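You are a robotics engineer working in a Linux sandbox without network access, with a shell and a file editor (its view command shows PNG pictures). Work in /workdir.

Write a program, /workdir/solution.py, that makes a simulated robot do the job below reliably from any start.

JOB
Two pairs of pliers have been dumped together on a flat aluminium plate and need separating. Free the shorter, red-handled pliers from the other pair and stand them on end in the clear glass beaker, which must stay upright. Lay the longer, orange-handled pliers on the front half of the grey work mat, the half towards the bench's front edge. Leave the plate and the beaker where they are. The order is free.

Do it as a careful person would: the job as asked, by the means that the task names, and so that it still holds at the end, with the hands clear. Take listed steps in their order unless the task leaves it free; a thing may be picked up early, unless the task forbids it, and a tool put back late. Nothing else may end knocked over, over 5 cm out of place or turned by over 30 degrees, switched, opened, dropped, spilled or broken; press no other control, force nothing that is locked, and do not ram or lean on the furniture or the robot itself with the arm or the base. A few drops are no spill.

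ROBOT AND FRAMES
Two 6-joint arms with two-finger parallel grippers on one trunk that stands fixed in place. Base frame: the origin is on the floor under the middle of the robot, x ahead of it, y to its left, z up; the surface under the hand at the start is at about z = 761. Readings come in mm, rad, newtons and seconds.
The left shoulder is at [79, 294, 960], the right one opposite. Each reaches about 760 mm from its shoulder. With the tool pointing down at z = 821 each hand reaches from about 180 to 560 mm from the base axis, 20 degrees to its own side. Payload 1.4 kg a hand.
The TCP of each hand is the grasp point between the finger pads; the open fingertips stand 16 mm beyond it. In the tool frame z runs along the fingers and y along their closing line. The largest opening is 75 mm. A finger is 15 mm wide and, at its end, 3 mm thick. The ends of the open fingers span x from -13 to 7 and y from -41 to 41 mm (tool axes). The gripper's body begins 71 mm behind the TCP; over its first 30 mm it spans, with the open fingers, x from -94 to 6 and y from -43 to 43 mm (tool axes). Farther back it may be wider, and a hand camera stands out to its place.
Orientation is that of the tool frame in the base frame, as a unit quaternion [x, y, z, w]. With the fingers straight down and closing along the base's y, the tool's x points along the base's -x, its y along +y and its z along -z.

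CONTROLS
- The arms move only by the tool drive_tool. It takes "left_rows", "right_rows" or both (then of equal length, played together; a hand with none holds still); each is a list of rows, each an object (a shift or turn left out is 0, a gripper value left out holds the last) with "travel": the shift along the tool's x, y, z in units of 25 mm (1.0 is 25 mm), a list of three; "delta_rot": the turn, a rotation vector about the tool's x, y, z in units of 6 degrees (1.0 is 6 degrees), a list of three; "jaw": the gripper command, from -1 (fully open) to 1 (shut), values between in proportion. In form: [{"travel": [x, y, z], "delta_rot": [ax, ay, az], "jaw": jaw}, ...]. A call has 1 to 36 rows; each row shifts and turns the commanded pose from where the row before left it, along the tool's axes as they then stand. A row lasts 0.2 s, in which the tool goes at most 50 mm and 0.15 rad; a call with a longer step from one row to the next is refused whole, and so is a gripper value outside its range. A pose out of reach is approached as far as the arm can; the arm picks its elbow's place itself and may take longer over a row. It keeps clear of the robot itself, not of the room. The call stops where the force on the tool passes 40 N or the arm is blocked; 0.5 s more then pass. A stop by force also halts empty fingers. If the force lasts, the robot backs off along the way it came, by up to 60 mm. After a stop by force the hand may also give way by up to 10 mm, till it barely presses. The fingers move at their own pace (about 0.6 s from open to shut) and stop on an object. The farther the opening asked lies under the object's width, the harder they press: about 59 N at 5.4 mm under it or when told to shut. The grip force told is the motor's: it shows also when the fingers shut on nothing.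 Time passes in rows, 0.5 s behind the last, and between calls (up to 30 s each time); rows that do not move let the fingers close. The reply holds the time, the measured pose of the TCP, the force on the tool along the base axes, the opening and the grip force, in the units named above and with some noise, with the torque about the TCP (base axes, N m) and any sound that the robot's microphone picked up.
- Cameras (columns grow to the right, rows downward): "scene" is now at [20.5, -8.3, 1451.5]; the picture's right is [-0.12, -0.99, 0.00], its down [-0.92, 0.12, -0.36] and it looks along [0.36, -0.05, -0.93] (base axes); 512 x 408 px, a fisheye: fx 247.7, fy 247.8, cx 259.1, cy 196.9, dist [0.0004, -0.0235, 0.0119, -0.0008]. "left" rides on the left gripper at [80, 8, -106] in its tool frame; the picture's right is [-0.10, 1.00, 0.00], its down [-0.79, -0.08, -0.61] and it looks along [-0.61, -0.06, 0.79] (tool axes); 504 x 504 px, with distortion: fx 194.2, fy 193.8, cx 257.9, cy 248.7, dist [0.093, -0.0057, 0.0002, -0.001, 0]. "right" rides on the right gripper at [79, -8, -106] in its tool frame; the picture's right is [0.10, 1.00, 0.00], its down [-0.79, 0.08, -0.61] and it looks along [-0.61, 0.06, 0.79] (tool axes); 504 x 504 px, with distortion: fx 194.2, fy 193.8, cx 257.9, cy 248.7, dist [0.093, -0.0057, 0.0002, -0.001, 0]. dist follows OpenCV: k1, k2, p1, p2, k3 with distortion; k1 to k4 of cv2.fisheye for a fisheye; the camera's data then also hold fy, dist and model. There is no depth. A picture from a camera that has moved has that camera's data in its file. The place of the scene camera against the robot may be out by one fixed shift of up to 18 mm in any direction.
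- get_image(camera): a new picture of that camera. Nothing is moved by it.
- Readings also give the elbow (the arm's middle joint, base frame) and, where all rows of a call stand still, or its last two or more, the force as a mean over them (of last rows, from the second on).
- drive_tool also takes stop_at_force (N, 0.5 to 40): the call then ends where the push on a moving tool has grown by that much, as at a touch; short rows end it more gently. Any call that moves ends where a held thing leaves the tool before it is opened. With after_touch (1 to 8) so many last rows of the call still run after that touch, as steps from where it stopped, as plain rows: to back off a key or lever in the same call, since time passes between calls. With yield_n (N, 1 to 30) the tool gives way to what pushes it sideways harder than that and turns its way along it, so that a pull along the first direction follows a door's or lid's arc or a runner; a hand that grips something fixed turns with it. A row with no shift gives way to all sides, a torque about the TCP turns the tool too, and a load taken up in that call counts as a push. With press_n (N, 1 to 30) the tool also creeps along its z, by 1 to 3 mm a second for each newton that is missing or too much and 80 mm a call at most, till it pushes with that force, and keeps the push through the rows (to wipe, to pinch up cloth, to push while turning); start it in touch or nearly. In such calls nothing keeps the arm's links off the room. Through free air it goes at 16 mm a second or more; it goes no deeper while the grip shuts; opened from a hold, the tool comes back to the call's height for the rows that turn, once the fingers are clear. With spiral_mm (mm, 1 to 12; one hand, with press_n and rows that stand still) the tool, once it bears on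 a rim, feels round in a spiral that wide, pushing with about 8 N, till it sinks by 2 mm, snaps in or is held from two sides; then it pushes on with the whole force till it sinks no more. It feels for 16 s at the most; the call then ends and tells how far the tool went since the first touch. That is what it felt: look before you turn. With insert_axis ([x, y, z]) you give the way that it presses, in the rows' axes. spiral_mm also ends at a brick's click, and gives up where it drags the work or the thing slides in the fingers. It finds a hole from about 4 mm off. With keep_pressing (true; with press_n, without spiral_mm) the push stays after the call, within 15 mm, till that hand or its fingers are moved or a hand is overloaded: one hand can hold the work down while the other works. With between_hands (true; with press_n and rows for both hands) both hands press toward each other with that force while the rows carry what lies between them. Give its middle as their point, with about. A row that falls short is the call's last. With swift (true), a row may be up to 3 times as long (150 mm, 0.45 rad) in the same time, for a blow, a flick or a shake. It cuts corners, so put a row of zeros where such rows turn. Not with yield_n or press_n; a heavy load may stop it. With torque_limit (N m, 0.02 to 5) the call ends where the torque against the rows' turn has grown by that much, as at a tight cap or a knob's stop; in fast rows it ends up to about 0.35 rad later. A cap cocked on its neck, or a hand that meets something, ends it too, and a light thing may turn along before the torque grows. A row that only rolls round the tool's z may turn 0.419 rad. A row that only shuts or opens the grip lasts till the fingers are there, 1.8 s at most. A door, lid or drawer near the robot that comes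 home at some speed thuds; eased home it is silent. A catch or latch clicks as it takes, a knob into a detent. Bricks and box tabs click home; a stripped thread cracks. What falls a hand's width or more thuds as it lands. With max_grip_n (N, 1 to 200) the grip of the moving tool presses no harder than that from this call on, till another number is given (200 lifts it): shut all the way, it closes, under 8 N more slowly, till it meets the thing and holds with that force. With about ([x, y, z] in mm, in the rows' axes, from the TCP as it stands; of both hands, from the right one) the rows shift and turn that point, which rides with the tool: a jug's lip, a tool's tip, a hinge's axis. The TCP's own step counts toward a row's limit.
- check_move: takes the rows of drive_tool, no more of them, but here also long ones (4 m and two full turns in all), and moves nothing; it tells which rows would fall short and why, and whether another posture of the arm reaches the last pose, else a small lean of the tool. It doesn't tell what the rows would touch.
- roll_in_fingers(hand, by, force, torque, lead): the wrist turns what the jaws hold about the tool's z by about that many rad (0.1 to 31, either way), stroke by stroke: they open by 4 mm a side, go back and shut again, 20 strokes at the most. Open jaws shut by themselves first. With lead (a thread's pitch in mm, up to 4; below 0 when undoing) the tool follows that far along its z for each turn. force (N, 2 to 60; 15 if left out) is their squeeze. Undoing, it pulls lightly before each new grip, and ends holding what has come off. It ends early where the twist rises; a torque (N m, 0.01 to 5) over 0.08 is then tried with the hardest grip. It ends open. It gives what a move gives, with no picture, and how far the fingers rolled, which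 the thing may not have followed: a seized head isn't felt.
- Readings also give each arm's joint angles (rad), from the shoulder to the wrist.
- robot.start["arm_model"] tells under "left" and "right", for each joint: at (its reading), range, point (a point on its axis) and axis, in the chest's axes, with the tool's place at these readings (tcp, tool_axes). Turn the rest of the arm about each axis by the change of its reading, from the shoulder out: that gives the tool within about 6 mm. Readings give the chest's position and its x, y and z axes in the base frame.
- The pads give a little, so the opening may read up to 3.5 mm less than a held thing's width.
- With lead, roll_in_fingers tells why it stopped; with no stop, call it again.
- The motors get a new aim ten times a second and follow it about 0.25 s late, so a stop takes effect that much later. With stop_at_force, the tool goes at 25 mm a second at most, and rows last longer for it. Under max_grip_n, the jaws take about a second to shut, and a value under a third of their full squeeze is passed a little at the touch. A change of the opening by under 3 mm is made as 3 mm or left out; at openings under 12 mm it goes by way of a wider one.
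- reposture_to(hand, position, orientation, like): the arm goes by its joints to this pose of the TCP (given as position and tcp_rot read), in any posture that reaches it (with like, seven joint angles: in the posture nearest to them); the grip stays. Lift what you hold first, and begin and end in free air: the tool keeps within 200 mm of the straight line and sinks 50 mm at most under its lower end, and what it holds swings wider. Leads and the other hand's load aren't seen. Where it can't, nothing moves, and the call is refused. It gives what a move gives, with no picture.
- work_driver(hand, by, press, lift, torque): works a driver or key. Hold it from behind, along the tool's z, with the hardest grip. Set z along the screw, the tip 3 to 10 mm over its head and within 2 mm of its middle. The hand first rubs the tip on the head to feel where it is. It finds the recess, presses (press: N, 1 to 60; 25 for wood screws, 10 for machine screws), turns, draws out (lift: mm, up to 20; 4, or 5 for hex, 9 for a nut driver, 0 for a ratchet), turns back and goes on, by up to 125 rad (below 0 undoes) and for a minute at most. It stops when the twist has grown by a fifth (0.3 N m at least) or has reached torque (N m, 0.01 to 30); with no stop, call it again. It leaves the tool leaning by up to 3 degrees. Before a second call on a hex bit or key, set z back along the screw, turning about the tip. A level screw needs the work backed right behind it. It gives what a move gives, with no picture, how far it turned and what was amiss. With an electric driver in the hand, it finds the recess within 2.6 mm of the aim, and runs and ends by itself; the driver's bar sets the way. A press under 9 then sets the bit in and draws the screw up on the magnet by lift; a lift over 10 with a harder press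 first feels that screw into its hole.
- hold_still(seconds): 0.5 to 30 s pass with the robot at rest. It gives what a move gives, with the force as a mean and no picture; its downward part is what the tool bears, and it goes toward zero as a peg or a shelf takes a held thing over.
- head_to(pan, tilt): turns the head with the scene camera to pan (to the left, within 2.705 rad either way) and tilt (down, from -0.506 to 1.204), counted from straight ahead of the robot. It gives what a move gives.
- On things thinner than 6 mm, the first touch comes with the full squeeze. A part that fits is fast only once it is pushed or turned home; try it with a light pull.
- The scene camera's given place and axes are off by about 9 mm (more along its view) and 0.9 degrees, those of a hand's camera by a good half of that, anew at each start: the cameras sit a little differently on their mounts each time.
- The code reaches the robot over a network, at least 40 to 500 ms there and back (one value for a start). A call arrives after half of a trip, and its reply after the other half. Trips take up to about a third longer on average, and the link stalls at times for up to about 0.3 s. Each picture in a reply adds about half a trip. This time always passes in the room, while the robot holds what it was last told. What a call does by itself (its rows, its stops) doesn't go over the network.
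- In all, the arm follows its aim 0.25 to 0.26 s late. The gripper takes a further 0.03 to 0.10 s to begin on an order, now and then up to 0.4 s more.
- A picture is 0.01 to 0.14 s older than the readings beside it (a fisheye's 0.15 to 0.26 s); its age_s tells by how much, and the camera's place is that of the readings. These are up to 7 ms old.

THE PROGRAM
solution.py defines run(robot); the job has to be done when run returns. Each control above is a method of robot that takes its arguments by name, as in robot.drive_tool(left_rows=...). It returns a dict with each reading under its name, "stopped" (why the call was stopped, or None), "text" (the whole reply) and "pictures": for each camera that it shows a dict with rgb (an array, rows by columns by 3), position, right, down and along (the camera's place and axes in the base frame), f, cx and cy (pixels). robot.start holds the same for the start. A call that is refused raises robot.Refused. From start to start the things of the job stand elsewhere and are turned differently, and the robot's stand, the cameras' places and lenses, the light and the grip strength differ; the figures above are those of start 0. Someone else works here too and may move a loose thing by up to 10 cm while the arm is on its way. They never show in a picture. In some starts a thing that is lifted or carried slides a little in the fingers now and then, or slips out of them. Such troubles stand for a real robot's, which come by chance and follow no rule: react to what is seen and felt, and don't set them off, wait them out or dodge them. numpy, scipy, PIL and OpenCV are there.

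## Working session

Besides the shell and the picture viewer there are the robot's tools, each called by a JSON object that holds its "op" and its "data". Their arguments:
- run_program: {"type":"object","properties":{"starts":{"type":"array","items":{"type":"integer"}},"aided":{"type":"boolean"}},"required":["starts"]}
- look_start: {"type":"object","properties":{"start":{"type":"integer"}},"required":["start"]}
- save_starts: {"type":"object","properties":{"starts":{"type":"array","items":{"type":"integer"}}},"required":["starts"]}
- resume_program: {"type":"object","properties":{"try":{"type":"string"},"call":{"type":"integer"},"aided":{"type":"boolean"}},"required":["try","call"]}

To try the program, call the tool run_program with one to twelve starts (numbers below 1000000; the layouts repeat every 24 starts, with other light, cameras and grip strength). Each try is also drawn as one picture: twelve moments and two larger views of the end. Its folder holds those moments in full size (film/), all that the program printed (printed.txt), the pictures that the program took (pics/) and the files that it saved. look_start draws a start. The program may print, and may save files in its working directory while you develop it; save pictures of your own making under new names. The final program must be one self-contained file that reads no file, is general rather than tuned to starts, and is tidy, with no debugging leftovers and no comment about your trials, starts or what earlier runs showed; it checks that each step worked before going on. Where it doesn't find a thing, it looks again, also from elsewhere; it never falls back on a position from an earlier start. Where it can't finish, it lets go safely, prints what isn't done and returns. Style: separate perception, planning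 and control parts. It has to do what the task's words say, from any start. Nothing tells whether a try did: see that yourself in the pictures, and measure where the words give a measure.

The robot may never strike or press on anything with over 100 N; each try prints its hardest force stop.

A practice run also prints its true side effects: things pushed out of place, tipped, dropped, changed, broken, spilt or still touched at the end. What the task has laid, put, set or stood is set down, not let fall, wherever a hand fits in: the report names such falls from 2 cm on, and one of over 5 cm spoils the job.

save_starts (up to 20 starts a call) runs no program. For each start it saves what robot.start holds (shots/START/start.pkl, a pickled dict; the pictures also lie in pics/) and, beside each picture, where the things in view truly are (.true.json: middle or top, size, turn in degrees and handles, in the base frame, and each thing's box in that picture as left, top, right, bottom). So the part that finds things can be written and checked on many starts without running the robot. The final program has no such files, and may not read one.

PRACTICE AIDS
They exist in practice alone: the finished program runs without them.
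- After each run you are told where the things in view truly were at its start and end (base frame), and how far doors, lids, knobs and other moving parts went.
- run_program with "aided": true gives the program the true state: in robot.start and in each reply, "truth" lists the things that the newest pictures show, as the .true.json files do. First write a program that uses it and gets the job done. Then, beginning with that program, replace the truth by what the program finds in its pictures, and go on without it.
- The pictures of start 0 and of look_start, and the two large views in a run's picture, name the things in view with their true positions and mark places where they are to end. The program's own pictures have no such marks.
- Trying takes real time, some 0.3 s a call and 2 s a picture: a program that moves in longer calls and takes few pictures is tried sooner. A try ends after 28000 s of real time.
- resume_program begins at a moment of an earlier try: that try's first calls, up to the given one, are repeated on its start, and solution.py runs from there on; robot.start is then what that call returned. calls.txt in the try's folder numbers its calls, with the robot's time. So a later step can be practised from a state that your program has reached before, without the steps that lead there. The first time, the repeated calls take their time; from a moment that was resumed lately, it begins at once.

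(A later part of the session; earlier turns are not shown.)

```bash
cd /workdir; cat src/p0_base.py src/p1c_hand.py src/p1b_survey.py
```

```text
"""Separate two pairs of pliers: red on end into the beaker, orange onto the mat.

The file has four parts: geometry, perception, planning and control.
Lengths are in mm, angles in rad, poses are 4 x 4 matrices. The "world" is
the base frame as the scene camera sees it; each hand is tied to that world
anew with every picture that it takes.
"""
import itertools
from contextlib import contextmanager
from dataclasses import dataclass, replace
from functools import cached_property

import cv2
import numpy as np
from scipy import ndimage
from scipy.interpolate import CubicSpline
from scipy.spatial import cKDTree
from scipy.spatial.transform import Rotation

# ============================================================================
# Geometry
# ============================================================================

DEG = np.pi / 180
UP = np.array([0.0, 0.0, 1.0])

BENCH_Z = 761.0
MAT_Z = BENCH_Z + 1.0
PLATE_Z = BENCH_Z + 8.0
MAT_SIZE = (368.5, 594.0)
PLATE_SIZE = (130.0, 240.0)
RIM_RADIUS = 34.0
RIM_Z = BENCH_Z + 93.5
BEAKER_DEPTH = 89.5

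FULL_OPENING = 75.0
FINGER_THICKNESS = 3.0
FINGER_END = np.array([[7.0, 0.0, 16.0], [-12.0, 0.0, 16.0]])


def frame(position=(0, 0, 0), turn=(0, 0, 0)):
    """A pose from a position and a rotation vector or matrix."""
    turn = np.asarray(turn, float)
    pose = np.eye(4)
    pose[:3, :3] = turn if turn.ndim == 2 else Rotation.from_rotvec(turn).as_matrix()
    pose[:3, 3] = position
    return pose


def level_frame(x, y, z, yaw=0.0):
    return frame((x, y, z), (0, 0, yaw))


def flattened(pose, z):
    return level_frame(pose[0, 3], pose[1, 3], z, yaw_of(pose))


def shifted(pose, shift):
    """The pose moved along the world's axes."""
    return frame(shift) @ pose


def inverse(pose):
    return np.linalg.inv(pose)


def carry(pose, points):
    """Points given in a pose's own axes, in the axes that the pose is given in."""
    return np.asarray(points, float) @ pose[:3, :3].T + pose[:3, 3]


def unit(vectors):
    vectors = np.asarray(vectors, float)
    return vectors / (np.linalg.norm(vectors, axis=-1, keepdims=True) + 1e-12)


def yaw_of(pose):
    return np.arctan2(pose[1, 0], pose[0, 0])


def turn_between(start, end):
    """The rotation vector from one pose to another, in the first one's axes."""
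    return Rotation.from_matrix(start[:3, :3].T @ end[:3, :3]).as_rotvec()


def gap(first, second):
    """Distance and angle between two poses."""
    return (np.linalg.norm(first[:3, 3] - second[:3, 3]),
            np.linalg.norm(turn_between(first, second)))


def line_between(start, end, step, turn_step):
    """Evenly spaced poses after start, up to and including end."""
    distance, angle = gap(start, end)
    count = max(1, int(np.ceil(max(distance / step, angle / turn_step))))
    share = np.arange(1, count + 1)[:, None] / count
    poses = np.tile(np.eye(4), (count, 1, 1))
    turns = Rotation.from_rotvec(share * turn_between(start, end)).as_matrix()
    poses[:, :3, :3] = start[:3, :3] @ turns
    poses[:, :3, 3] = start[:3, 3] + share * (end[:3, 3] - start[:3, 3])
    return poses


# -- The hands' pictures ------------------------------------------------------

def find_fingers(view, tool, opening):
    """Where the hand's camera sees its own fingers; `tool` is where they should be."""
    guess = Placed(Outline.fingertips(opening), tool)
    starts = [tool @ frame((0.8 * up, side, 0.6 * up)) for up in (-10, 0, 10) for side in (-5, 0, 5)]
    stray = leeway(8, 8, 0.01, 0.01)
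    match = best_of([fit(view, guess, stray, (6, 4, 2, 2), start) for start in starts])
    return match if match.sound(0, 34) else None


def hide_gripper(view, tool, opening):
    finger = np.array([(7, 0, 16), (-8, 0, 16), (7, 3, 16), (7, 0, -58), (2, 27, -58),
                       (-94, 0, -65), (-94, 20, -65)]) + (0, opening / 2, 0)
    body = [(x, y, z) for x in (6, -94) for y in (-55, 55) for z in (-66, -100)]
    for part in (finger, finger * (1, -1, 1), body):
        view.hide(carry(tool, part), 3)


def hide_pliers(view, pair):
    for part in pair.shape.parts:
        view.hide(pair.points(part), 2)


def find_held(view, tool, load):
    """Where a pair sits in the fingers: as before, unless it has clearly slid or sagged.

    A load is a pair of pliers whose pose is given in the tool's axes.
    """
    before = fit(view, load.at(tool @ load.pose),
                 np.array([0.5, 2, 0.5, DEG, DEG, 5 * DEG, 0.3 * DEG]), (5, 3, 2, 2))
    stray = np.array([15, 2, 4, 4 * DEG, 15 * DEG, 6 * DEG, 0.3 * DEG])
    matches = []
    for sag in np.array([0, -12, 12, -25, 25]) * DEG:
        guess = load.at(tool @ frame(turn=(0, sag, 0)) @ load.pose)
        matches.append(locate(view, guess, (40, 4), [0], stray, (8, 5, 3, 2, 2), tries=1))
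        if matches[-1].sound(0.8, 25):
            break
    slid = best_of(matches)
    share, hits = before.hits / max(before.visible, 1), before.hits + 0.15 * before.visible
    if slid.sound(max(0.5, share), max(22, hits)):
        return slid
    return before if before.sound(0.5, 22) else None


def shows_behind(view, tool, load):
    """Whether a second pair, mostly hidden by the first, also sits in the fingers."""
    match = locate(view, load.at(tool @ load.pose), 8, (-4, 0, 4), leeway(4, 2, 3, 3), (6, 4, 2, 2))
    return match.sound(0.62, 10)


def find_near(view, pair, reach, tilt):
    """A lying pair, up to `reach` and about `tilt` degrees from where it is expected."""
    stray = leeway(8, 1.5 + tilt / 2, tilt, 5, 1.5)
    stray[4] = min(tilt, 4) * DEG  # a pair rolls far more readily than it pitches
    match = best_of([locate(view, pair.at(pair.pose @ frame(turn=(roll * DEG, 0, 0))), reach,
                            range(-12, 13, 4), stray, (8, 5, 3, 2, 2))
                     for roll in ((0, -14, 14) if tilt > 5 else (0,))])
    return match if match.sound(0.65, 30) else None


def find_propped(view, pair, reach, flat):
    """A pair with one end up on some thing, if that fits clearly better than the flat match."""
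    matches = []
    for end, pitch in itertools.product((pair.shape.end, pair.shape.tip), (7, 14, 21)):
        lean = frame((end, 0, 0), (0, np.sign(end) * pitch * DEG, 0)) @ frame((-end, 0, 0))
        matches.append(locate(view, pair.at(pair.pose @ lean), reach, range(-12, 13, 4),
                              leeway(8, 3, 4, 5, 1.5), (8, 5, 3, 2, 2)))
    match = best_of(matches)
    return match if match.sound(0.8, flat.hits + 0.1 * flat.visible if flat else 30) else None


def find_plate(view, plate, wide):
    """Where the plate appears to be; without `wide` only edges close to the expected ones count."""
    reach, turns = (50, range(-8, 9, 4)) if wide else (0, [0])
    match = locate(view, Placed(PLATE, plate), reach, turns, leeway(20, 15, 4, 4), (14, 8, 4, 2, 2))
    return match if match.sound(0.7, 40) else None


def find_ground(view, scene, spot, wide):
    """The same for a spot on the bench, judged by the edges of mat and plate."""
    parts = [(shape, inverse(spot) @ pose) for shape, pose in ((MAT, scene.mat), (PLATE, scene.plate))
             if pose is not None]
    guess = Placed(Outline.joined(parts), spot)
    match = best_of([fit(view, guess, leeway(6, 6, 3, 3), (first, 10, 5, 3, 2))
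                     for first in ((10, 18, 28) if wide else (10,))])
    return match if match.sound(0.5, 22) else None


def find_rim(view, rim, reach):
    """The beaker's rim, up to `reach` from where it is expected, sideways or in height.

    The darkest ring counts, since the beaker's wall and its shadow also show as faint lines.
    """
    def darkness(ring):
        return view.sample(view.line * view.open, view.project(ring.points(RIM.points))).sum()

    guess, stray, matches = Placed(RIM, rim), leeway(reach / 2, reach / 3, 2.5, 0.01), []
    for rise in np.linspace(-reach, reach, 1 + 2 * int(reach / 9)) * 0.8:
        start = search(view, guess.at(shifted(rim, rise * UP)), reach, [0], 1.5)[0]
        matches.append(fit(view, guess, stray, (7, 4, 3, 2, 2), start.pose))
    match = max(matches, key=darkness)
    return match if match.sound(0.65, 25) or match.sound(0.85, 18) else None


# -- The scene camera's picture -----------------------------------------------

@dataclass
class Scene:
    """What the scene camera shows; the plate and the beaker's rim are None if it does not."""

    mat: np.ndarray
    plate: np.ndarray
    rim: np.ndarray
    lying: dict
    red_stands: bool
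    clutter: np.ndarray


def head_down(azimuth):
    """The red pliers on end, with their tip at the origin and their underside toward azimuth."""
    return (level_frame(0, 0, 0, azimuth) @ frame(turn=(0, np.pi / 2, 0))
            @ frame((-RED.tip, 0, 0), (np.pi, 0, 0)))


def beaker_points(rim, loaded):
    """Points on the beaker's wall and, if it is loaded, round the pliers that stick out."""
    heights = np.arange(BENCH_Z - RIM_Z, 95 if loaded else 1, 8.5)
    return carry(rim, np.vstack([RIM.points[::3] * (1 + max(z, 0) / 80) + z * UP for z in heights]))


def ground_under(pair, plate):
    """The height of the plate or the bench under each point of a pair's footprint."""
    if plate is None:
        return np.full(len(pair.footprint), BENCH_Z)
    on_plate = np.abs(carry(inverse(plate), pair.footprint)[:, :2]) < np.array(PLATE_SIZE) / 2
    return np.where(on_plate.all(1), PLATE_Z, BENCH_Z)


def over(under, upper):
    """Which points of one pair's footprint lie over another pair."""
    return cKDTree(under.footprint[:, :2]).query(upper.footprint[:, :2])[0] < 16


def find_lying(view, pliers, plate, other=None):
    """Look all over the bench for a pair that lies flat, maybe on top of the other one."""
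    stray = leeway(5, 2, 3, 5, 2)
    matches = []
    for splay in np.array([0, 4, 8, 13]) * DEG:
        guess = Placed(pliers, level_frame(420, 30, PLATE_Z + 8), splay)
        matches.append(locate(view, guess, (280, 500), range(0, 360, 6), stray, (3, 2, 1.5), 3, 5))
        if matches[-1].sound(0.8, 50):
            break
    match = best_of(matches)
    if not match.sound(0.6, 50):
        return None
    support = ground_under(match, plate)
    if other is not None:
        support[over(other, match)] = other.pose[2, 3] + 4
    z = support.mean() + 8
    sight = match.pose[:3, 3] - view.eye
    pose = flattened(shifted(match.pose, sight * (z - match.pose[2, 3]) / sight[2]), z)
    return fit(view, match.at(pose), stray, (2, 1.5))


def wholeness(view, rim):
    """How clearly a ring shows in its weakest third; cable loops and busy things score low."""
    on, inside, outside = (view.sample(view.line, view.project(carry(rim, RIM.points * scale)))
                           for scale in (1, 0.75, 1.25))
    beside = (inside + outside) / 2
    shown = np.clip((on - beside) / 0.3, 0, 1)
    return ndimage.uniform_filter1d(shown, len(shown) // 3, mode="wrap").min() - 2 * np.median(beside)


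def find_beaker(view, last_rim):
    """The beaker's rim: a whole ring anywhere, or else a partly hidden one in its last place.

    A ring far from the last place has to show more clearly.
    """
    def ring_near(pose, reach):
        return locate(view, Placed(RIM, pose), reach, [0], leeway(5, 2, 0.3, 0.01), (2, 1.5))

    rims = [ring_near(level_frame(x, y, RIM_Z), 60).pose
            for x in range(200, 561, 120) for y in range(-480, 481, 120)]
    rim = max(rims, key=lambda pose: wholeness(view, pose))
    far_off = last_rim is not None and gap(rim, last_rim)[0] > 120
    if wholeness(view, rim) > (0.45 if far_off else 0.25):
        return flattened(rim, RIM_Z)
    return last_rim if last_rim is not None and ring_near(last_rim, 12).sound(0.4, 0) else None


def standing_hits(view, rim):
    """How well the picture bears out that the red pliers stand head down inside a rim."""
    x, y = np.mgrid[-140:141:2, -140:141:2]
    red = view.sample(view.red, view.project(carry(rim, np.stack([x, y, 12 + 0 * x], -1)))) > 0.2
    if red.sum() < 50 or np.hypot(np.median(x[red]), np.median(y[red])) > RIM_RADIUS + 9:
        return 0
    foot = shifted(rim, -BEAKER_DEPTH * UP)
    stray = np.array([3, 6, 6, 0.3, 0.15, 0.15, 0.06])
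    hits = 0
    for lean in [np.zeros(3), *(16 * DEG * RIM.normals[::12])]:
        for spin in np.arange(0, 180, 30) * DEG:
            pose = foot @ frame(-45 * np.cross(lean, UP), lean) @ head_down(spin)
            hits = max(hits, fit(view, Placed(RED, pose, 7 * DEG), stray, (4, 2, 1.5)).hits)
    return hits


def pale_streaks(view, region):
    """Thin, pale things that stand out of the grain on an even surface."""
    ground = ndimage.median_filter(view.light, 9)
    rise = ndimage.gaussian_filter(view.light - ground, 0.7)
    even = ndimage.minimum_filter(view.light, 9) > ground - 0.2
    inner = ndimage.binary_erosion(region, iterations=6)
    return inner & even & (rise > max(0.03, 6.5 * np.median(np.abs(rise[inner]))))


def bare_pixels(view, mat):
    """Where the scene camera sees nothing but bench or mat, lit or in shadow."""
    (a, b), light = view.chroma, view.light
    on_mat = view.silhouette(carry(mat, MAT.points), 2)
    usual_a, usual_b, usual_light = (np.median(image[on_mat]) for image in (a, b, light))
    mat_like = on_mat & (np.abs(a - usual_a) < 0.25) & (np.abs(b - usual_b) < 0.25)
    wood_like = (a > 0.02) & (a < 0.28) & (b > 0.2) & (b < 0.7)
    speckled = np.abs(light - ndimage.median_filter(light, 7)) > 0.11
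    pale = on_mat & (light - ndimage.median_filter(light, 21) > 0.16) & (light > usual_light + 0.15)
    taken = ~(mat_like | wood_like) | speckled | pale | (light < usual_light - 1.1)
    taken |= ndimage.binary_dilation(pale_streaks(view, on_mat))
    return cv2.morphologyEx(taken.astype(np.uint8), cv2.MORPH_CLOSE, np.ones((5, 5))) == 0


def clutter_points(view, bare):
    """Points that things standing on the bench may take up, judged by their silhouettes."""
    x, y = np.meshgrid(np.arange(130, 860, 6.0), np.arange(-560, 640, 6.0), indexing="ij")

    def seen(image, z):
        return view.sample(image, view.project(np.stack([x, y, z + 0 * x], -1)))

    lit = bare & (view.light > np.median(view.light[bare]) - 0.5)
    front_edge = x[np.argmax(seen(1.0 * lit, BENCH_Z).mean(1) > 0.6), 0]
    standing = x > front_edge + 20
    points = [np.column_stack([x[~standing], y[~standing], BENCH_Z + 0 * x[~standing]])]
    for level in range(30):
        z = BENCH_Z + 2 + 10 * level
        if level % 4 == 3:
            standing = ndimage.binary_dilation(standing)  # things may widen toward the top
        standing &= seen(1.0 * bare, z) < 0.6
        points.append(np.column_stack([x[standing], y[standing], z + 0 * x[standing]]))
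    return np.vstack(points)


def stands_inside(view, rim, lying, stood):
    """Whether the red pliers stand in the beaker, which can look much like lying behind it.

    Where they stood in it before, the match of a lying pair has to be clearly the better one.
    """
    rival = 0 if lying is None else lying.hits * (0.75 if stood else 1)
    return rim is not None and standing_hits(view, rim) > max(32, rival)


def read_scene(view, last=None, last_rim=None):
    """Find the things of the job; the mat levels the picture and anchors the world."""
    match = locate(view, Placed(MAT, level_frame(650, 150, MAT_Z)), (200, 350), range(-20, 21, 2),
                   leeway(20, 20, 1.5, 3), (4, 3, 2, 2), 3)
    if not match.sound(0.5, 70):
        return None
    mat = flattened(match.pose, MAT_Z)
    if last and gap(mat, last.mat)[0] < 20:
        mat = last.mat
    view.pose = mat @ inverse(match.pose) @ view.pose
    bare = bare_pixels(view, mat)

    match = locate(view, Placed(PLATE, level_frame(380, 50, PLATE_Z)), (200, 300), range(-90, 90, 4),
                   leeway(10, 1, 0.3, 5), (3, 2, 2), 3)
    plate = flattened(match.pose, PLATE_Z) if match.sound(0.6, 60) else None
    if plate is not None:
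        bare |= view.silhouette(carry(plate, PLATE.points), 3)

    orange = find_lying(view, ORANGE, plate)
    red = find_lying(view, RED, plate, orange)
    rim = find_beaker(view, last_rim)
    red_stands = stands_inside(view, rim, red, last and last.red_stands)
    if rim is not None:
        bare |= view.silhouette(beaker_points(rim, red_stands), 2)
    lying = {pair.shape: pair for pair in (orange, None if red_stands else red) if pair}
    for pair in lying.values():
        bare |= view.silhouette(pair.footprint, 4)
    return Scene(mat, plate, rim, lying, red_stands, clutter_points(view, bare))
```

```bash
cd /workdir; cat dev/mont.py; cat runs/058_start135/printed.txt; echo ----; cat runs/058_start136/printed.txt; ls runs/058_start135/pics | tr '\n' ' ' | head -c 3000; echo; ls runs/058_start136/pics | grep png | tr '\n' ' ' | head -c 4000
```

```text
import sys
from PIL import Image, ImageDraw
cols,size=int(sys.argv[1]),int(sys.argv[2]); box=eval(sys.argv[3]); fs=sys.argv[4:]
h=int(size*(box[3]-box[1])/(box[2]-box[0]))
M=Image.new('RGB',(cols*size,h*((len(fs)+cols-1)//cols)))
for i,f in enumerate(fs):
    im=Image.open(f).convert('RGB').crop(box).resize((size,h),Image.LANCZOS)
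    ImageDraw.Draw(im).text((4,4),f.split('/')[-1],fill='yellow'); M.paste(im,(i%cols*size,i//cols*h))
M.save('/workdir/dev/a.png')
Setback: the red pliers have slipped out of the fingers.
Setback: the red pliers have slipped out of the fingers.
Setback: the fingers do not get round the red pliers.
Setback: the beaker is not where it was.
Setback: the beaker is not where it was.
Setback: the beaker is not where it was.
Setback: the orange pliers have slipped out of the fingers.
Setback: the orange pliers are not where they were.
Setback: the orange pliers have slipped out of the fingers.
Setback: the fingers do not get round the orange pliers.
Setback: the orange pliers have slipped out of the fingers.
----
Setback: the red pliers have slipped out of the fingers.
Setback: the fingers do not get round the red pliers.
Setback: the fingers did not shut on the red pliers alone.
Setback: the fingers did not shut on the red pliers alone.
Setback: the fingers do not get round the red pliers.
Setback: the red pliers have slipped out of the fingers.
Setback: the beaker is not where it was.
Setback: the beaker is not where it was.
Setback: the beaker is not where it was.
Setback: the beaker is not where it was.
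Setback: the beaker is not where it was.
Setback: the beaker is not where it was.
Setback: the beaker is not where it was.
Setback: the beaker is not where it was.
Setback: the red pliers have slipped out of the fingers.
Setback: the fingers do not get round the red pliers.
Setback: the hand is held up on its way.
Setback: the pliers are held up above the surface.
Setback: the hand is held up on its way.
Setback: the red pliers have slipped out of the fingers.
Setback: the red pliers have slipped out of the fingers.
Setback: the red pliers have slipped out of the fingers.
Setback: the orange pliers have slipped out of the fingers.
Setback: the orange pliers have slipped out of the fingers.
000_left.json 000_left.png 000_right.json 000_right.png 000_scene.json 000_scene.png 005_scene.json 005_scene.png 008_left.json 008_left.png 010_left.json 010_left.png 016_left.json 016_left.png 019_left.json 019_left.png 027_scene.json 027_scene.png 031_left.json 031_left.png 035_left.json 035_left.png 038_left.json 038_left.png 042_left.json 042_left.png 049_left.json 049_left.png 056_left.json 056_left.png 069_scene.json 069_scene.png 073_left.json 073_left.png 077_left.json 077_left.png 081_left.json 081_left.png 086_left.json 086_left.png 089_left.json 089_left.png 096_left.json 096_left.png 109_scene.json 109_scene.png 113_left.json 113_left.png 120_left.json 120_left.png 127_left.json 127_left.png 133_left.json 133_left.png 143_left.json 143_left.png 148_left.json 148_left.png 151_left.json 151_left.png 153_left.json 153_left.png 158_left.json 158_left.png 168_scene.json 168_scene.png 172_left.json 172_left.png 175_left.json 175_left.png 177_left.json 177_left.png 179_left.json 179_left.png 190_scene.json 190_scene.png 194_left.json 194_left.png 197_left.json 197_left.png 200_left.json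 200_left.png 203_left.json 203_left.png 214_scene.json 214_scene.png 217_left.json 217_left.png 221_left.json 221_left.png 224_left.json 224_left.png 229_left.json 229_left.png 232_left.json 232_left.png 245_left.json 245_left.png 251_scene.json 251_scene.png 253_left.json 253_left.png 256_left.json 256_left.png 263_left.json 263_left.png 268_left.json 268_left.png 281_scene.json 281_scene.png 284_left.json 284_left.png 286_left.json 286_left.png 292_scene.json 292_scene.png 294_left.json 294_left.png 297_left.json 297_left.png 303_left.json 303_left.png 309_left.json 309_left.png 324_left.json 324_left.png 330_scene.json 330_scene.png 333_left.json 333_left.png 336_left.json 336_left.png 340_left.json 340_left.png 343_left.json 343_left.png 349_left.json 349_left.png 355_left.json 355_left.png 371_scene.json 371_scene.png 374_left.json 374_left.png 377_left.json 377_left.png 381_left.json 381_left.png 383_left.json 383_left.png 395_left.json 395_left.png 399_scene.json 399_scene.png 402_left.json 402_left.png 404_left.json 404_left.png 406_left.json 406_left.png 409_left.json 409_left.png 419_left.json 419_left.png 421_left.json 421_left.png 424_left.json 424_left.png 429_left.json 429_left.png 439_left.json 439_left.png 446_scene.json 446_scene.png 
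000_left.png 000_right.png 000_scene.png 005_scene.png 008_left.png 010_left.png 017_left.png 021_left.png 031_scene.png 035_left.png 039_left.png 043_left.png 050_left.png 057_left.png 072_scene.png 075_left.png 079_left.png 083_left.png 086_left.png 090_left.png 113_scene.png 115_left.png 119_left.png 123_left.png 126_left.png 132_left.png 146_scene.png 149_left.png 154_left.png 157_left.png 163_left.png 178_scene.png 180_right.png 185_right.png 188_right.png 192_right.png 202_scene.png 205_left.png 209_left.png 214_left.png 217_left.png 226_left.png 232_left.png 235_left.png 239_left.png 243_left.png 245_left.png 257_scene.png 260_left.png 263_left.png 266_left.png 277_scene.png 281_left.png 283_left.png 286_left.png 291_left.png 294_left.png 305_scene.png 308_left.png 311_left.png 314_left.png 324_scene.png 327_left.png 330_left.png 334_left.png 337_left.png 340_left.png 353_scene.png 356_left.png 358_left.png 361_left.png 366_left.png 369_left.png 381_scene.png 384_left.png 387_left.png 389_left.png 391_left.png 393_left.png 404_scene.png 407_left.png 410_left.png 413_left.png 416_left.png 419_left.png 423_left.png 441_scene.png 444_left.png 447_left.png 453_left.png 456_left.png 472_scene.png 474_left.png 477_left.png 482_left.png 485_left.png 490_left.png 498_left.png 501_left.png 504_left.png 516_scene.png 518_left.png 520_left.png 522_left.png 532_left.png 539_scene.png 541_left.png 544_left.png 557_scene.png 560_left.png 562_left.png 567_left.png 572_left.png 584_scene.png 587_left.png 589_left.png 595_left.png 598_left.png 610_scene.png 613_left.png 615_left.png 620_left.png 623_left.png 634_left.png 638_left.png 641_left.png 652_left.png 654_left.png 672_left.png 678_scene.png 680_left.png 683_left.png 689_left.png 692_left.png 705_scene.png 708_left.png 711_left.png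 714_left.png 718_left.png 721_left.png 725_left.png 737_left.png 741_scene.png 744_left.png 747_left.png 751_left.png 755_left.png 766_left.png 768_left.png 771_left.png 773_left.png 783_left.png 791_scene.png 
```

```bash
cd /workdir; python3 dev/mont.py 4 480 "(0,0,504,504)" runs/058_start136/pics/{226,232,235,239,243,245,260,263,266,281,283,286}_left.png
```

```text
(no output)
```

View /workdir/dev/a.png

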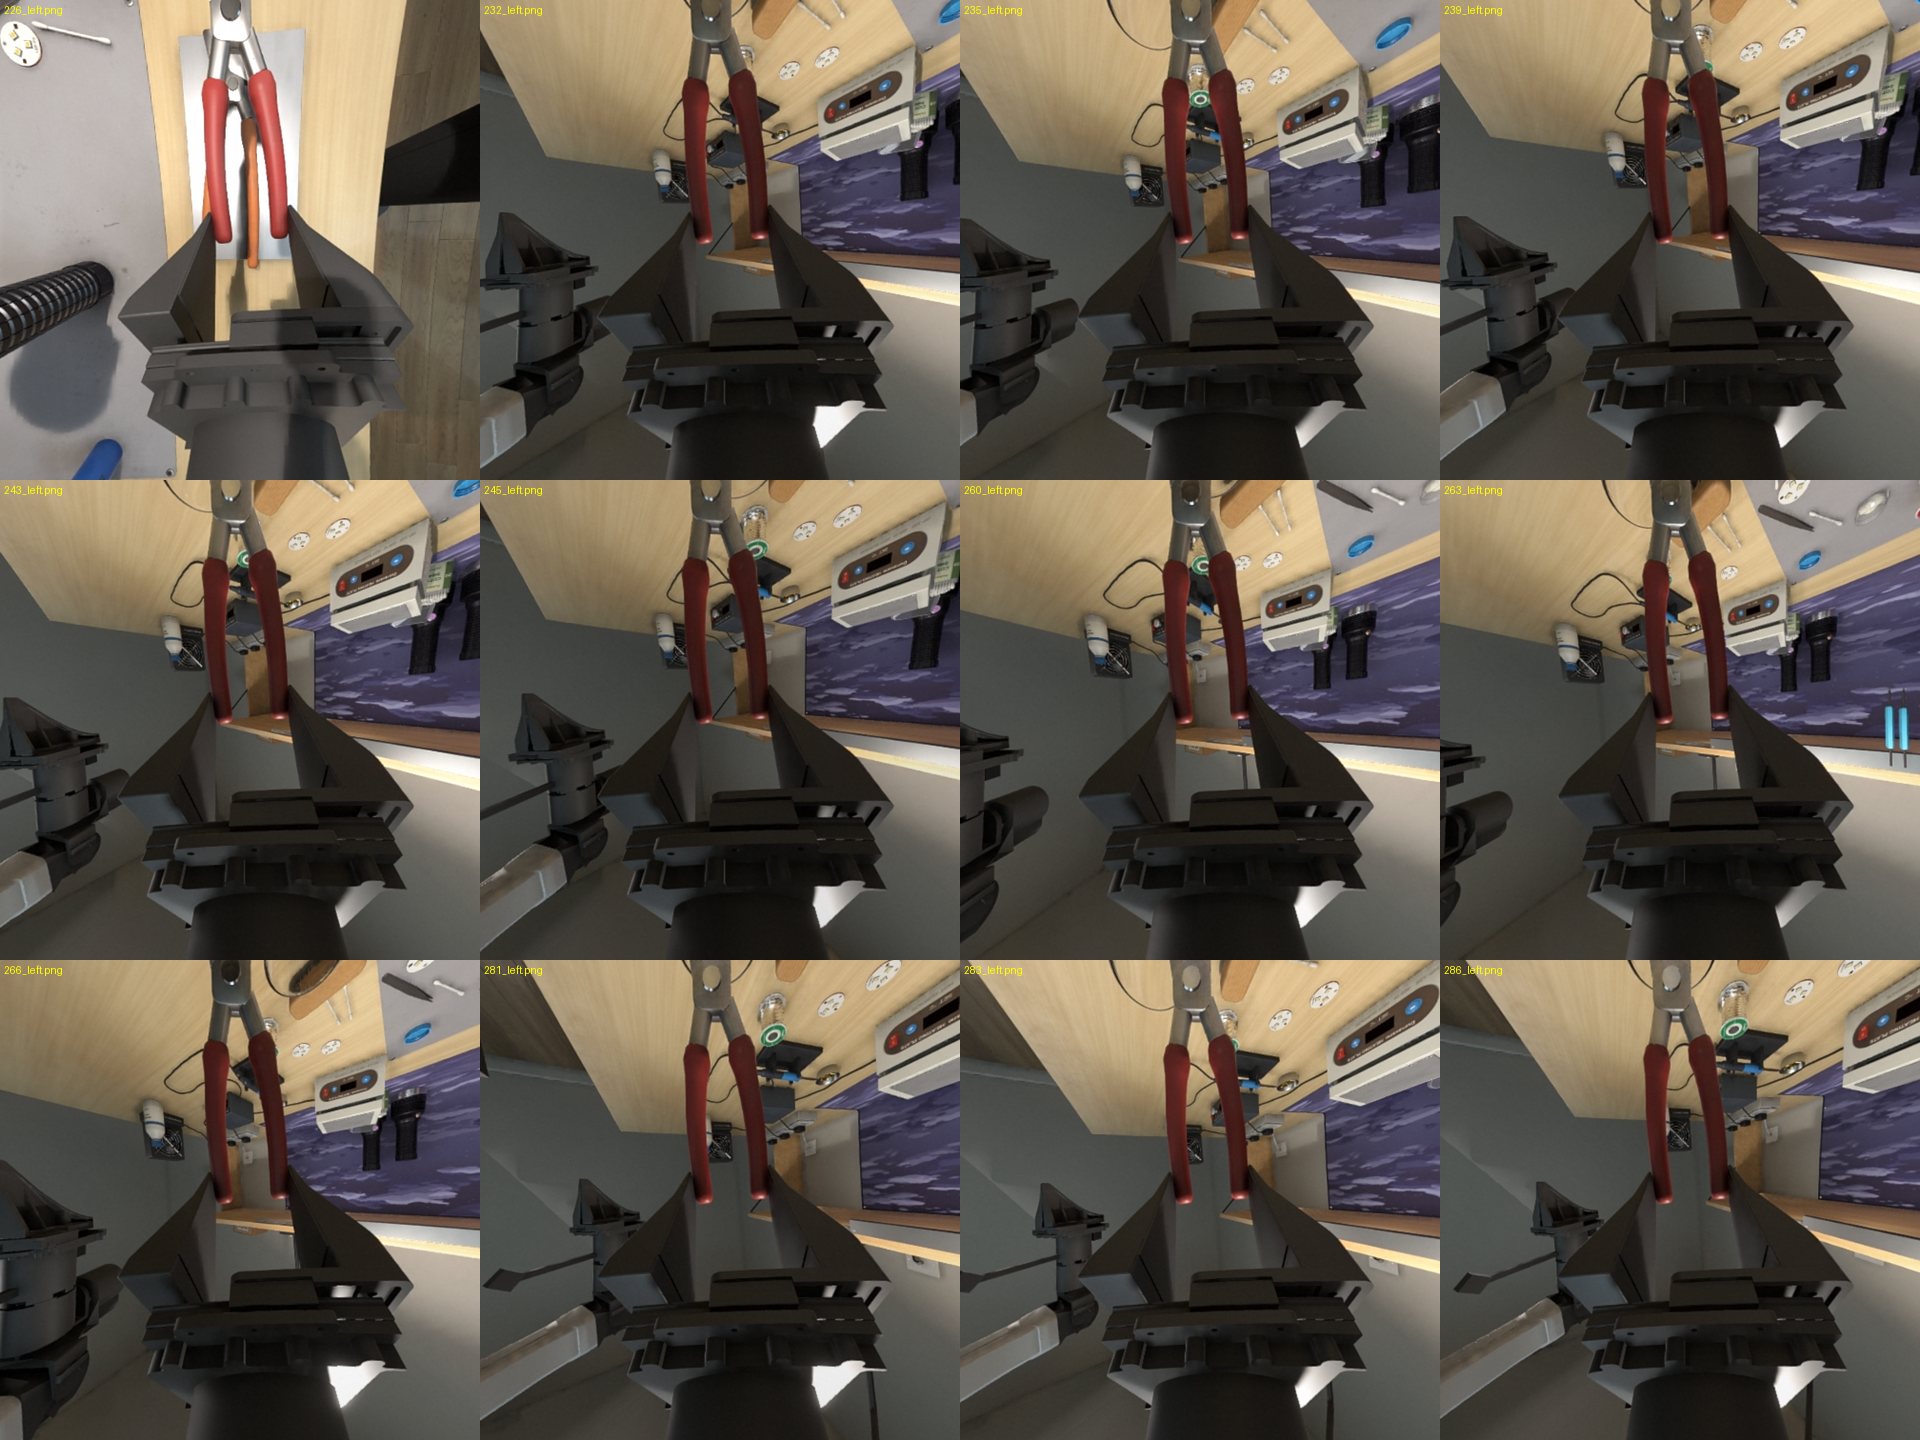

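```bash
cd /workdir; python3 dev/mont.py 4 400 "(0,0,504,504)" runs/058_start135/pics/{143,148,151,153,158,172,175,194,197,217,221,224}_left.png
```

```text
(no output)
```

View /workdir/dev/a.png

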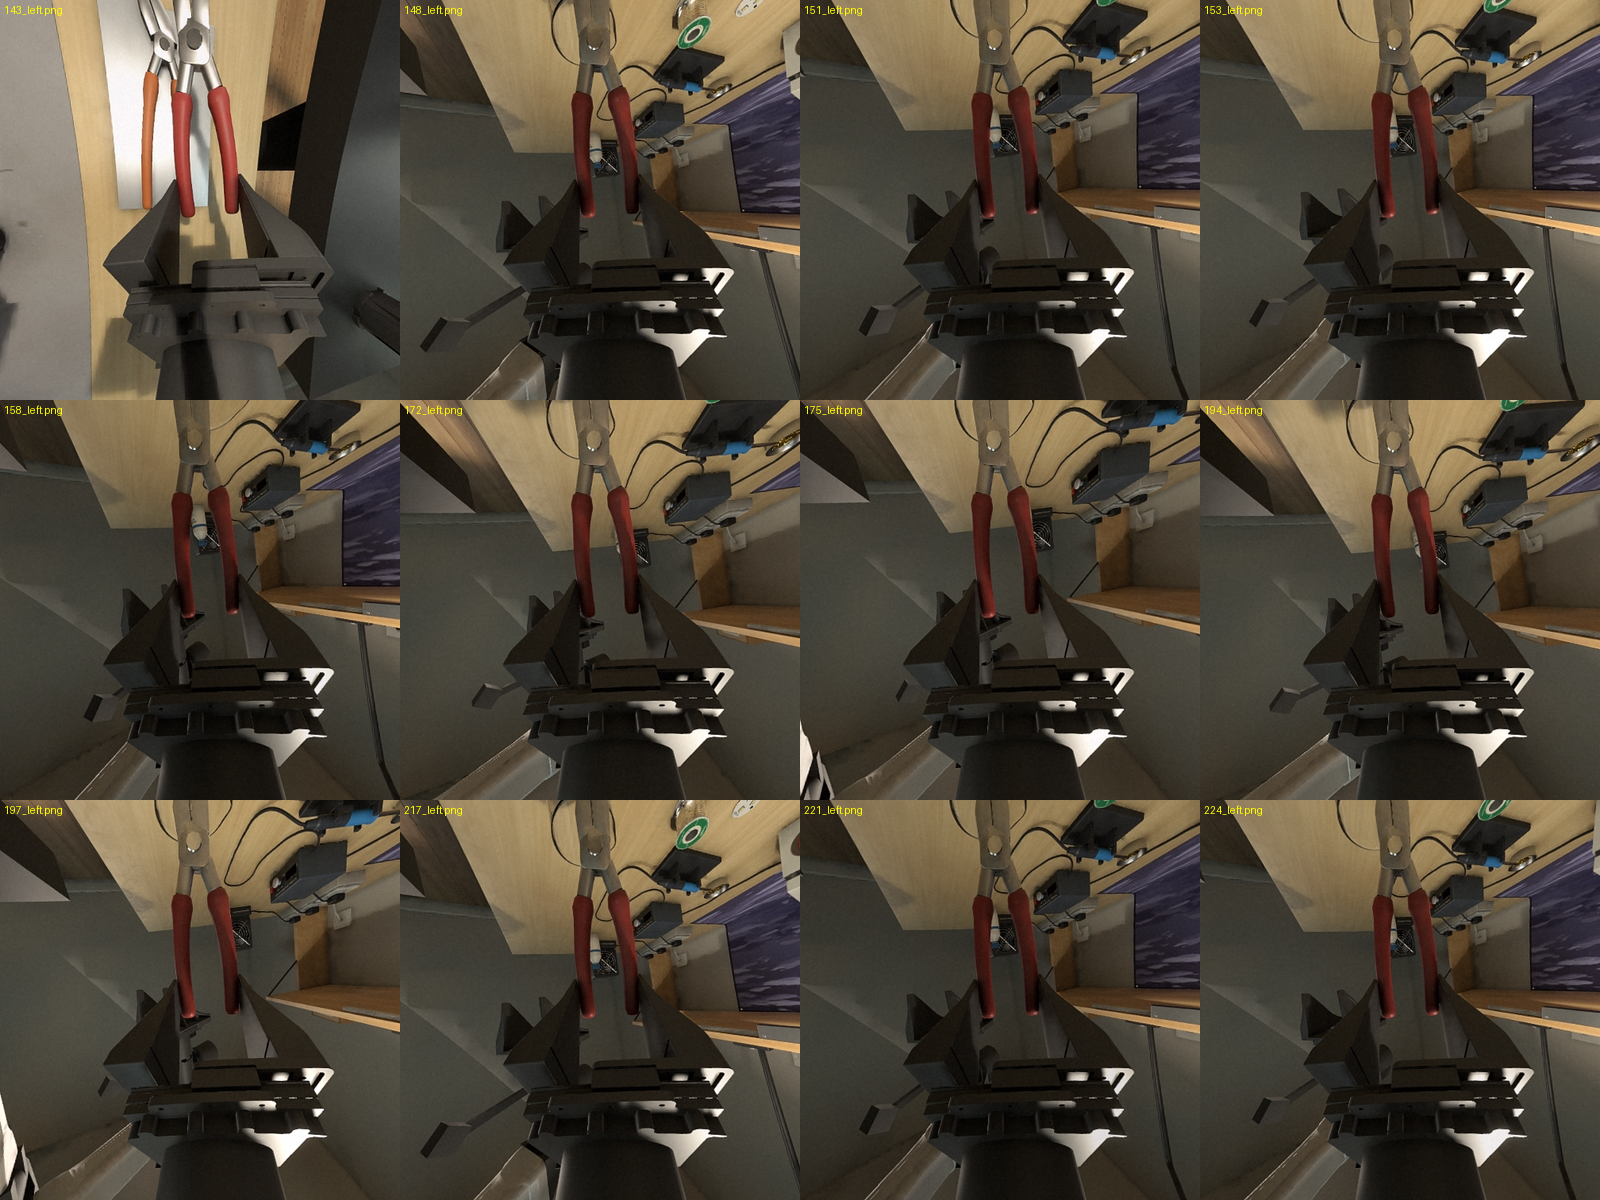

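```bash
cd /workdir; cat dev/t_pic.py; cat dev/t_132.py; cat dev/fake.py; sed -n 1,140p src/p1a_perception.py
```

```text
import sys,json,glob
from PIL import Image
exec(''.join(open(f).read() for f in sorted(glob.glob('/workdir/src/p*.py'))))
np.set_printoptions(precision=1,suppress=True,linewidth=200)
def load(f):
    p=json.load(open(f[:-4]+'.json')); p['rgb']=np.array(Image.open(f).convert('RGB')); return p
from t_pic import *
import pickle
from types import SimpleNamespace as NS
start=pickle.load(open('/workdir/runs/057_start125/trace.pkl','rb'))['start']
d='/workdir/runs/058_start132/pics/'
sc=read_scene(View(load(d+'029_scene.png'))); hands=[Hand(NS(start=start),s) for s in('left','right')]
print('plate',sc.plate[:3,3],'front',sc.clutter[sc.clutter[:,2]==BENCH_Z][:,0].max()-20)
p=Planner(sc,hands,[]); red=sc.lying[RED]; h=hands[0]
g=p.best_grip([h],red,'head',p.put_aside); h.load=centred(red.at(inverse(g.pose))); h.reading=shifted(red.pose@g.pose,80*UP); h.opening=25
r,spot=p.lay(h,h.load,p.bench_spots(RED)); print(r,spot[:3,3],yaw_of(spot)/DEG)
path=p.route(h,shifted(staged(spot@inverse(h.load.pose)),25*UP))
for q in path[::25].tolist()+[path[-1]]: q=np.array(q); print(q[:3,3],carry(q@h.load.pose,(40,0,0)))
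P,R=p.bench_spots(RED); ok=R>0.5; print(ok.sum(),len(R)); print(np.unique(np.c_[(P[ok,:2,3]/20).round()*20,(np.degrees([yaw_of(x) for x in P[ok]])).round()],axis=0).astype(int).tolist())
from show import *
from types import SimpleNamespace as NS
def setup(run,n=None):
    T=trace(run); L=T['log']; E=[e for e in L if e['kind']=='scene']; e=E[0] if n is None else [e for e in E if e['n']==n][0]
    sc=read_scene(View(e['pic'])); hands=[Hand(NS(start=T['start']),s) for s in('left','right')]
    offs=[x['offset'] for x in L if x['kind']=='tie']
    for h in hands: h.offset=offs[0]
    return sc,hands
def gstr(r): return r and ('%.2f'%r.rating,r.hand.side,r.attempt.kind,round(carry(r.pose,FINGER_END)[:,0].mean()),int(np.sign(r.pose[0,0])),round(np.degrees(np.arcsin(r.pose[2,0]))),float(round(r.pose[1,3],1)),round(r.opening))
# ============================================================================
# Perception
# ============================================================================

class View:
    """A picture with its camera's model and the colour cues drawn from it."""

    # The bench's log(red / green) and log(green / blue): as cameras show it, and as the cues expect it.
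    USUAL_WOOD = (0.10, 0.25)
    WOOD = (0.165, 0.44)

    def __init__(self, picture):
        self.rgb = np.asarray(picture["rgb"])
        axes = np.column_stack([picture["right"], picture["down"], picture["along"]])
        self.pose = frame(picture["position"], Rotation.from_matrix(axes).as_matrix())
        self.focal = np.array([picture["f"], picture.get("fy", picture["f"])])
        self.middle = np.array([picture["cx"], picture["cy"]])
        self.dist = np.zeros(5)
        given = picture.get("dist", ())
        self.dist[:len(given)] = given
        self.fisheye = picture.get("model") == "fisheye"
        self.open = np.ones(self.rgb.shape[:2], np.float32)

    @property
    def eye(self):
        return self.pose[:3, 3]

    def project(self, points):
        """Pixels of world points; what the lens cannot see lands outside the picture."""
        x, y, z = np.moveaxis((points - self.eye) @ self.pose[:3, :3], -1, 0)
        k = self.dist
        radius = np.hypot(x, y) + 1e-9
        if self.fisheye:
            angle = np.minimum(np.arctan2(radius, z), 1.5)
            s = angle ** 2
            gain = angle * (1 + s * (k[0] + s * (k[1] + s * (k[2] + s * k[3])))) / radius
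            u, v = x * gain, y * gain
        else:
            depth = np.maximum(z, radius / 2.2)
            a, b = x / depth, y / depth
            s = a * a + b * b
            gain = 1 + s * (k[0] + s * (k[1] + s * k[4]))
            u = a * gain + 2 * k[2] * a * b + k[3] * (s + 2 * a * a)
            v = b * gain + k[2] * (s + 2 * b * b) + 2 * k[3] * a * b
        return np.stack([u, v], -1) * self.focal + self.middle

    def silhouette(self, points, margin):
        """The pixels covered by the hull of these world points."""
        mask = np.zeros(self.open.shape, np.uint8)
        hull = cv2.convexHull(np.round(self.project(points)).astype(np.int32))
        cv2.fillConvexPoly(mask, hull, 1)
        cv2.polylines(mask, [hull], True, 1, 2 * margin + 1)
        return mask > 0

    def hide(self, points, margin):
        self.open[self.silhouette(points, margin)] = 0

    @staticmethod
    def sample(image, pixels):
        return ndimage.map_coordinates(image, [pixels[..., 1], pixels[..., 0]], order=1)

    @cached_property
    def _logs(self):
        return np.log(cv2.GaussianBlur(self.rgb.astype(np.float32), (0, 0), 0.6) + 8)

    @cached_property
    def chroma(self):
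        """Log colour ratios, freed of the camera's cast by way of the wooden bench."""
        a = self._logs[..., 0] - self._logs[..., 1]
        b = self._logs[..., 1] - self._logs[..., 2]
        wood = (b > 0.14) & (b < 0.5) & (a > -0.1) & (a < 0.25) & (b - a > 0.04)
        wood &= self.light > np.log(90)
        seen = (np.median(a[wood]), np.median(b[wood])) if wood.sum() > 2000 else self.USUAL_WOOD
        return a - seen[0] + self.WOOD[0], b - seen[1] + self.WOOD[1]

    @cached_property
    def light(self):
        return self._logs.mean(-1)

    # Each cue is near 1 on its thing and near 0 or below elsewhere.

    @cached_property
    def red(self):
        a, b = self.chroma
        return (a - b - 0.05) / 0.7

    @cached_property
    def orange(self):
        a, b = self.chroma
        return (np.minimum(a, b + 0.1) - 0.2) / 0.35

    @cached_property
    def grey(self):
        a, b = self.chroma
        return np.minimum((0.5 - b - 0.5 * a) / 0.4, 1.3) - 2 * np.maximum(a - 0.35, 0)

    @cached_property
    def dark(self):
        return 1 - np.exp(self.light) / 130

    @cached_property
    def line(self):
        """Thin lines that are darker than what lies on both sides of them."""
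        size = 5 if self.fisheye else 9
        kernel = cv2.getStructuringElement(cv2.MORPH_ELLIPSE, (size, size))
        depth = cv2.morphologyEx(self.light, cv2.MORPH_BLACKHAT, kernel)
        return np.tanh(depth / (0.15 if self.fisheye else 0.4))

    def edges(self, shape, pixels, across, radius):
        """How far along `across` the shape's edge lies from each pixel, and if there is one."""
        steps = np.arange(-radius - 2, radius + 2.01, 0.25)
        probes = pixels[:, None] + steps[:, None] * across[:, None]
        profile = self.sample(getattr(self, shape.cue), probes)
        if shape.cue == "line":
            strength = ndimage.gaussian_filter1d(profile, 4, axis=1)
        else:
            strength = -12 * ndimage.gaussian_filter1d(profile, 3, axis=1, order=1)
            strength *= np.roll(profile, 8, axis=1) > shape.inside
        blocked = ndimage.minimum_filter1d(self.sample(self.open, probes), 13, axis=1) < 0.99
        strength[blocked] = 0
        favour = (np.abs(steps) <= radius) * (1 - 0.4 * (steps / radius) ** 2)
        best = np.clip((np.minimum(strength, 2) * favour).argmax(1), 1, len(steps) - 2)
        before, peak, after = (strength[np.arange(len(best)), best + i] for i in (-1, 0, 1))
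        fine = (after - before) / np.maximum(4 * peak - 2 * before - 2 * after, 1e-6)
        return steps[best] + 0.25 * np.clip(fine, -1, 1), peak > 0.2, ~blocked[:, len(steps) // 2]


class Outline:
    """A rigid shape, given by points on its edge, their outward normals and their tangents."""

    bleed = 0.01

    def __init__(self, cue, points, normals, tangents=None, inside=0.34):
        self.cue, self.inside = cue, inside
        self.points, self.normals = np.asarray(points, float), np.asarray(normals, float)
        self.tangents = np.cross(self.normals, UP) if tangents is None else unit(tangents)

    def outline(self, eye):
        return self.points, self.normals, self.tangents
```

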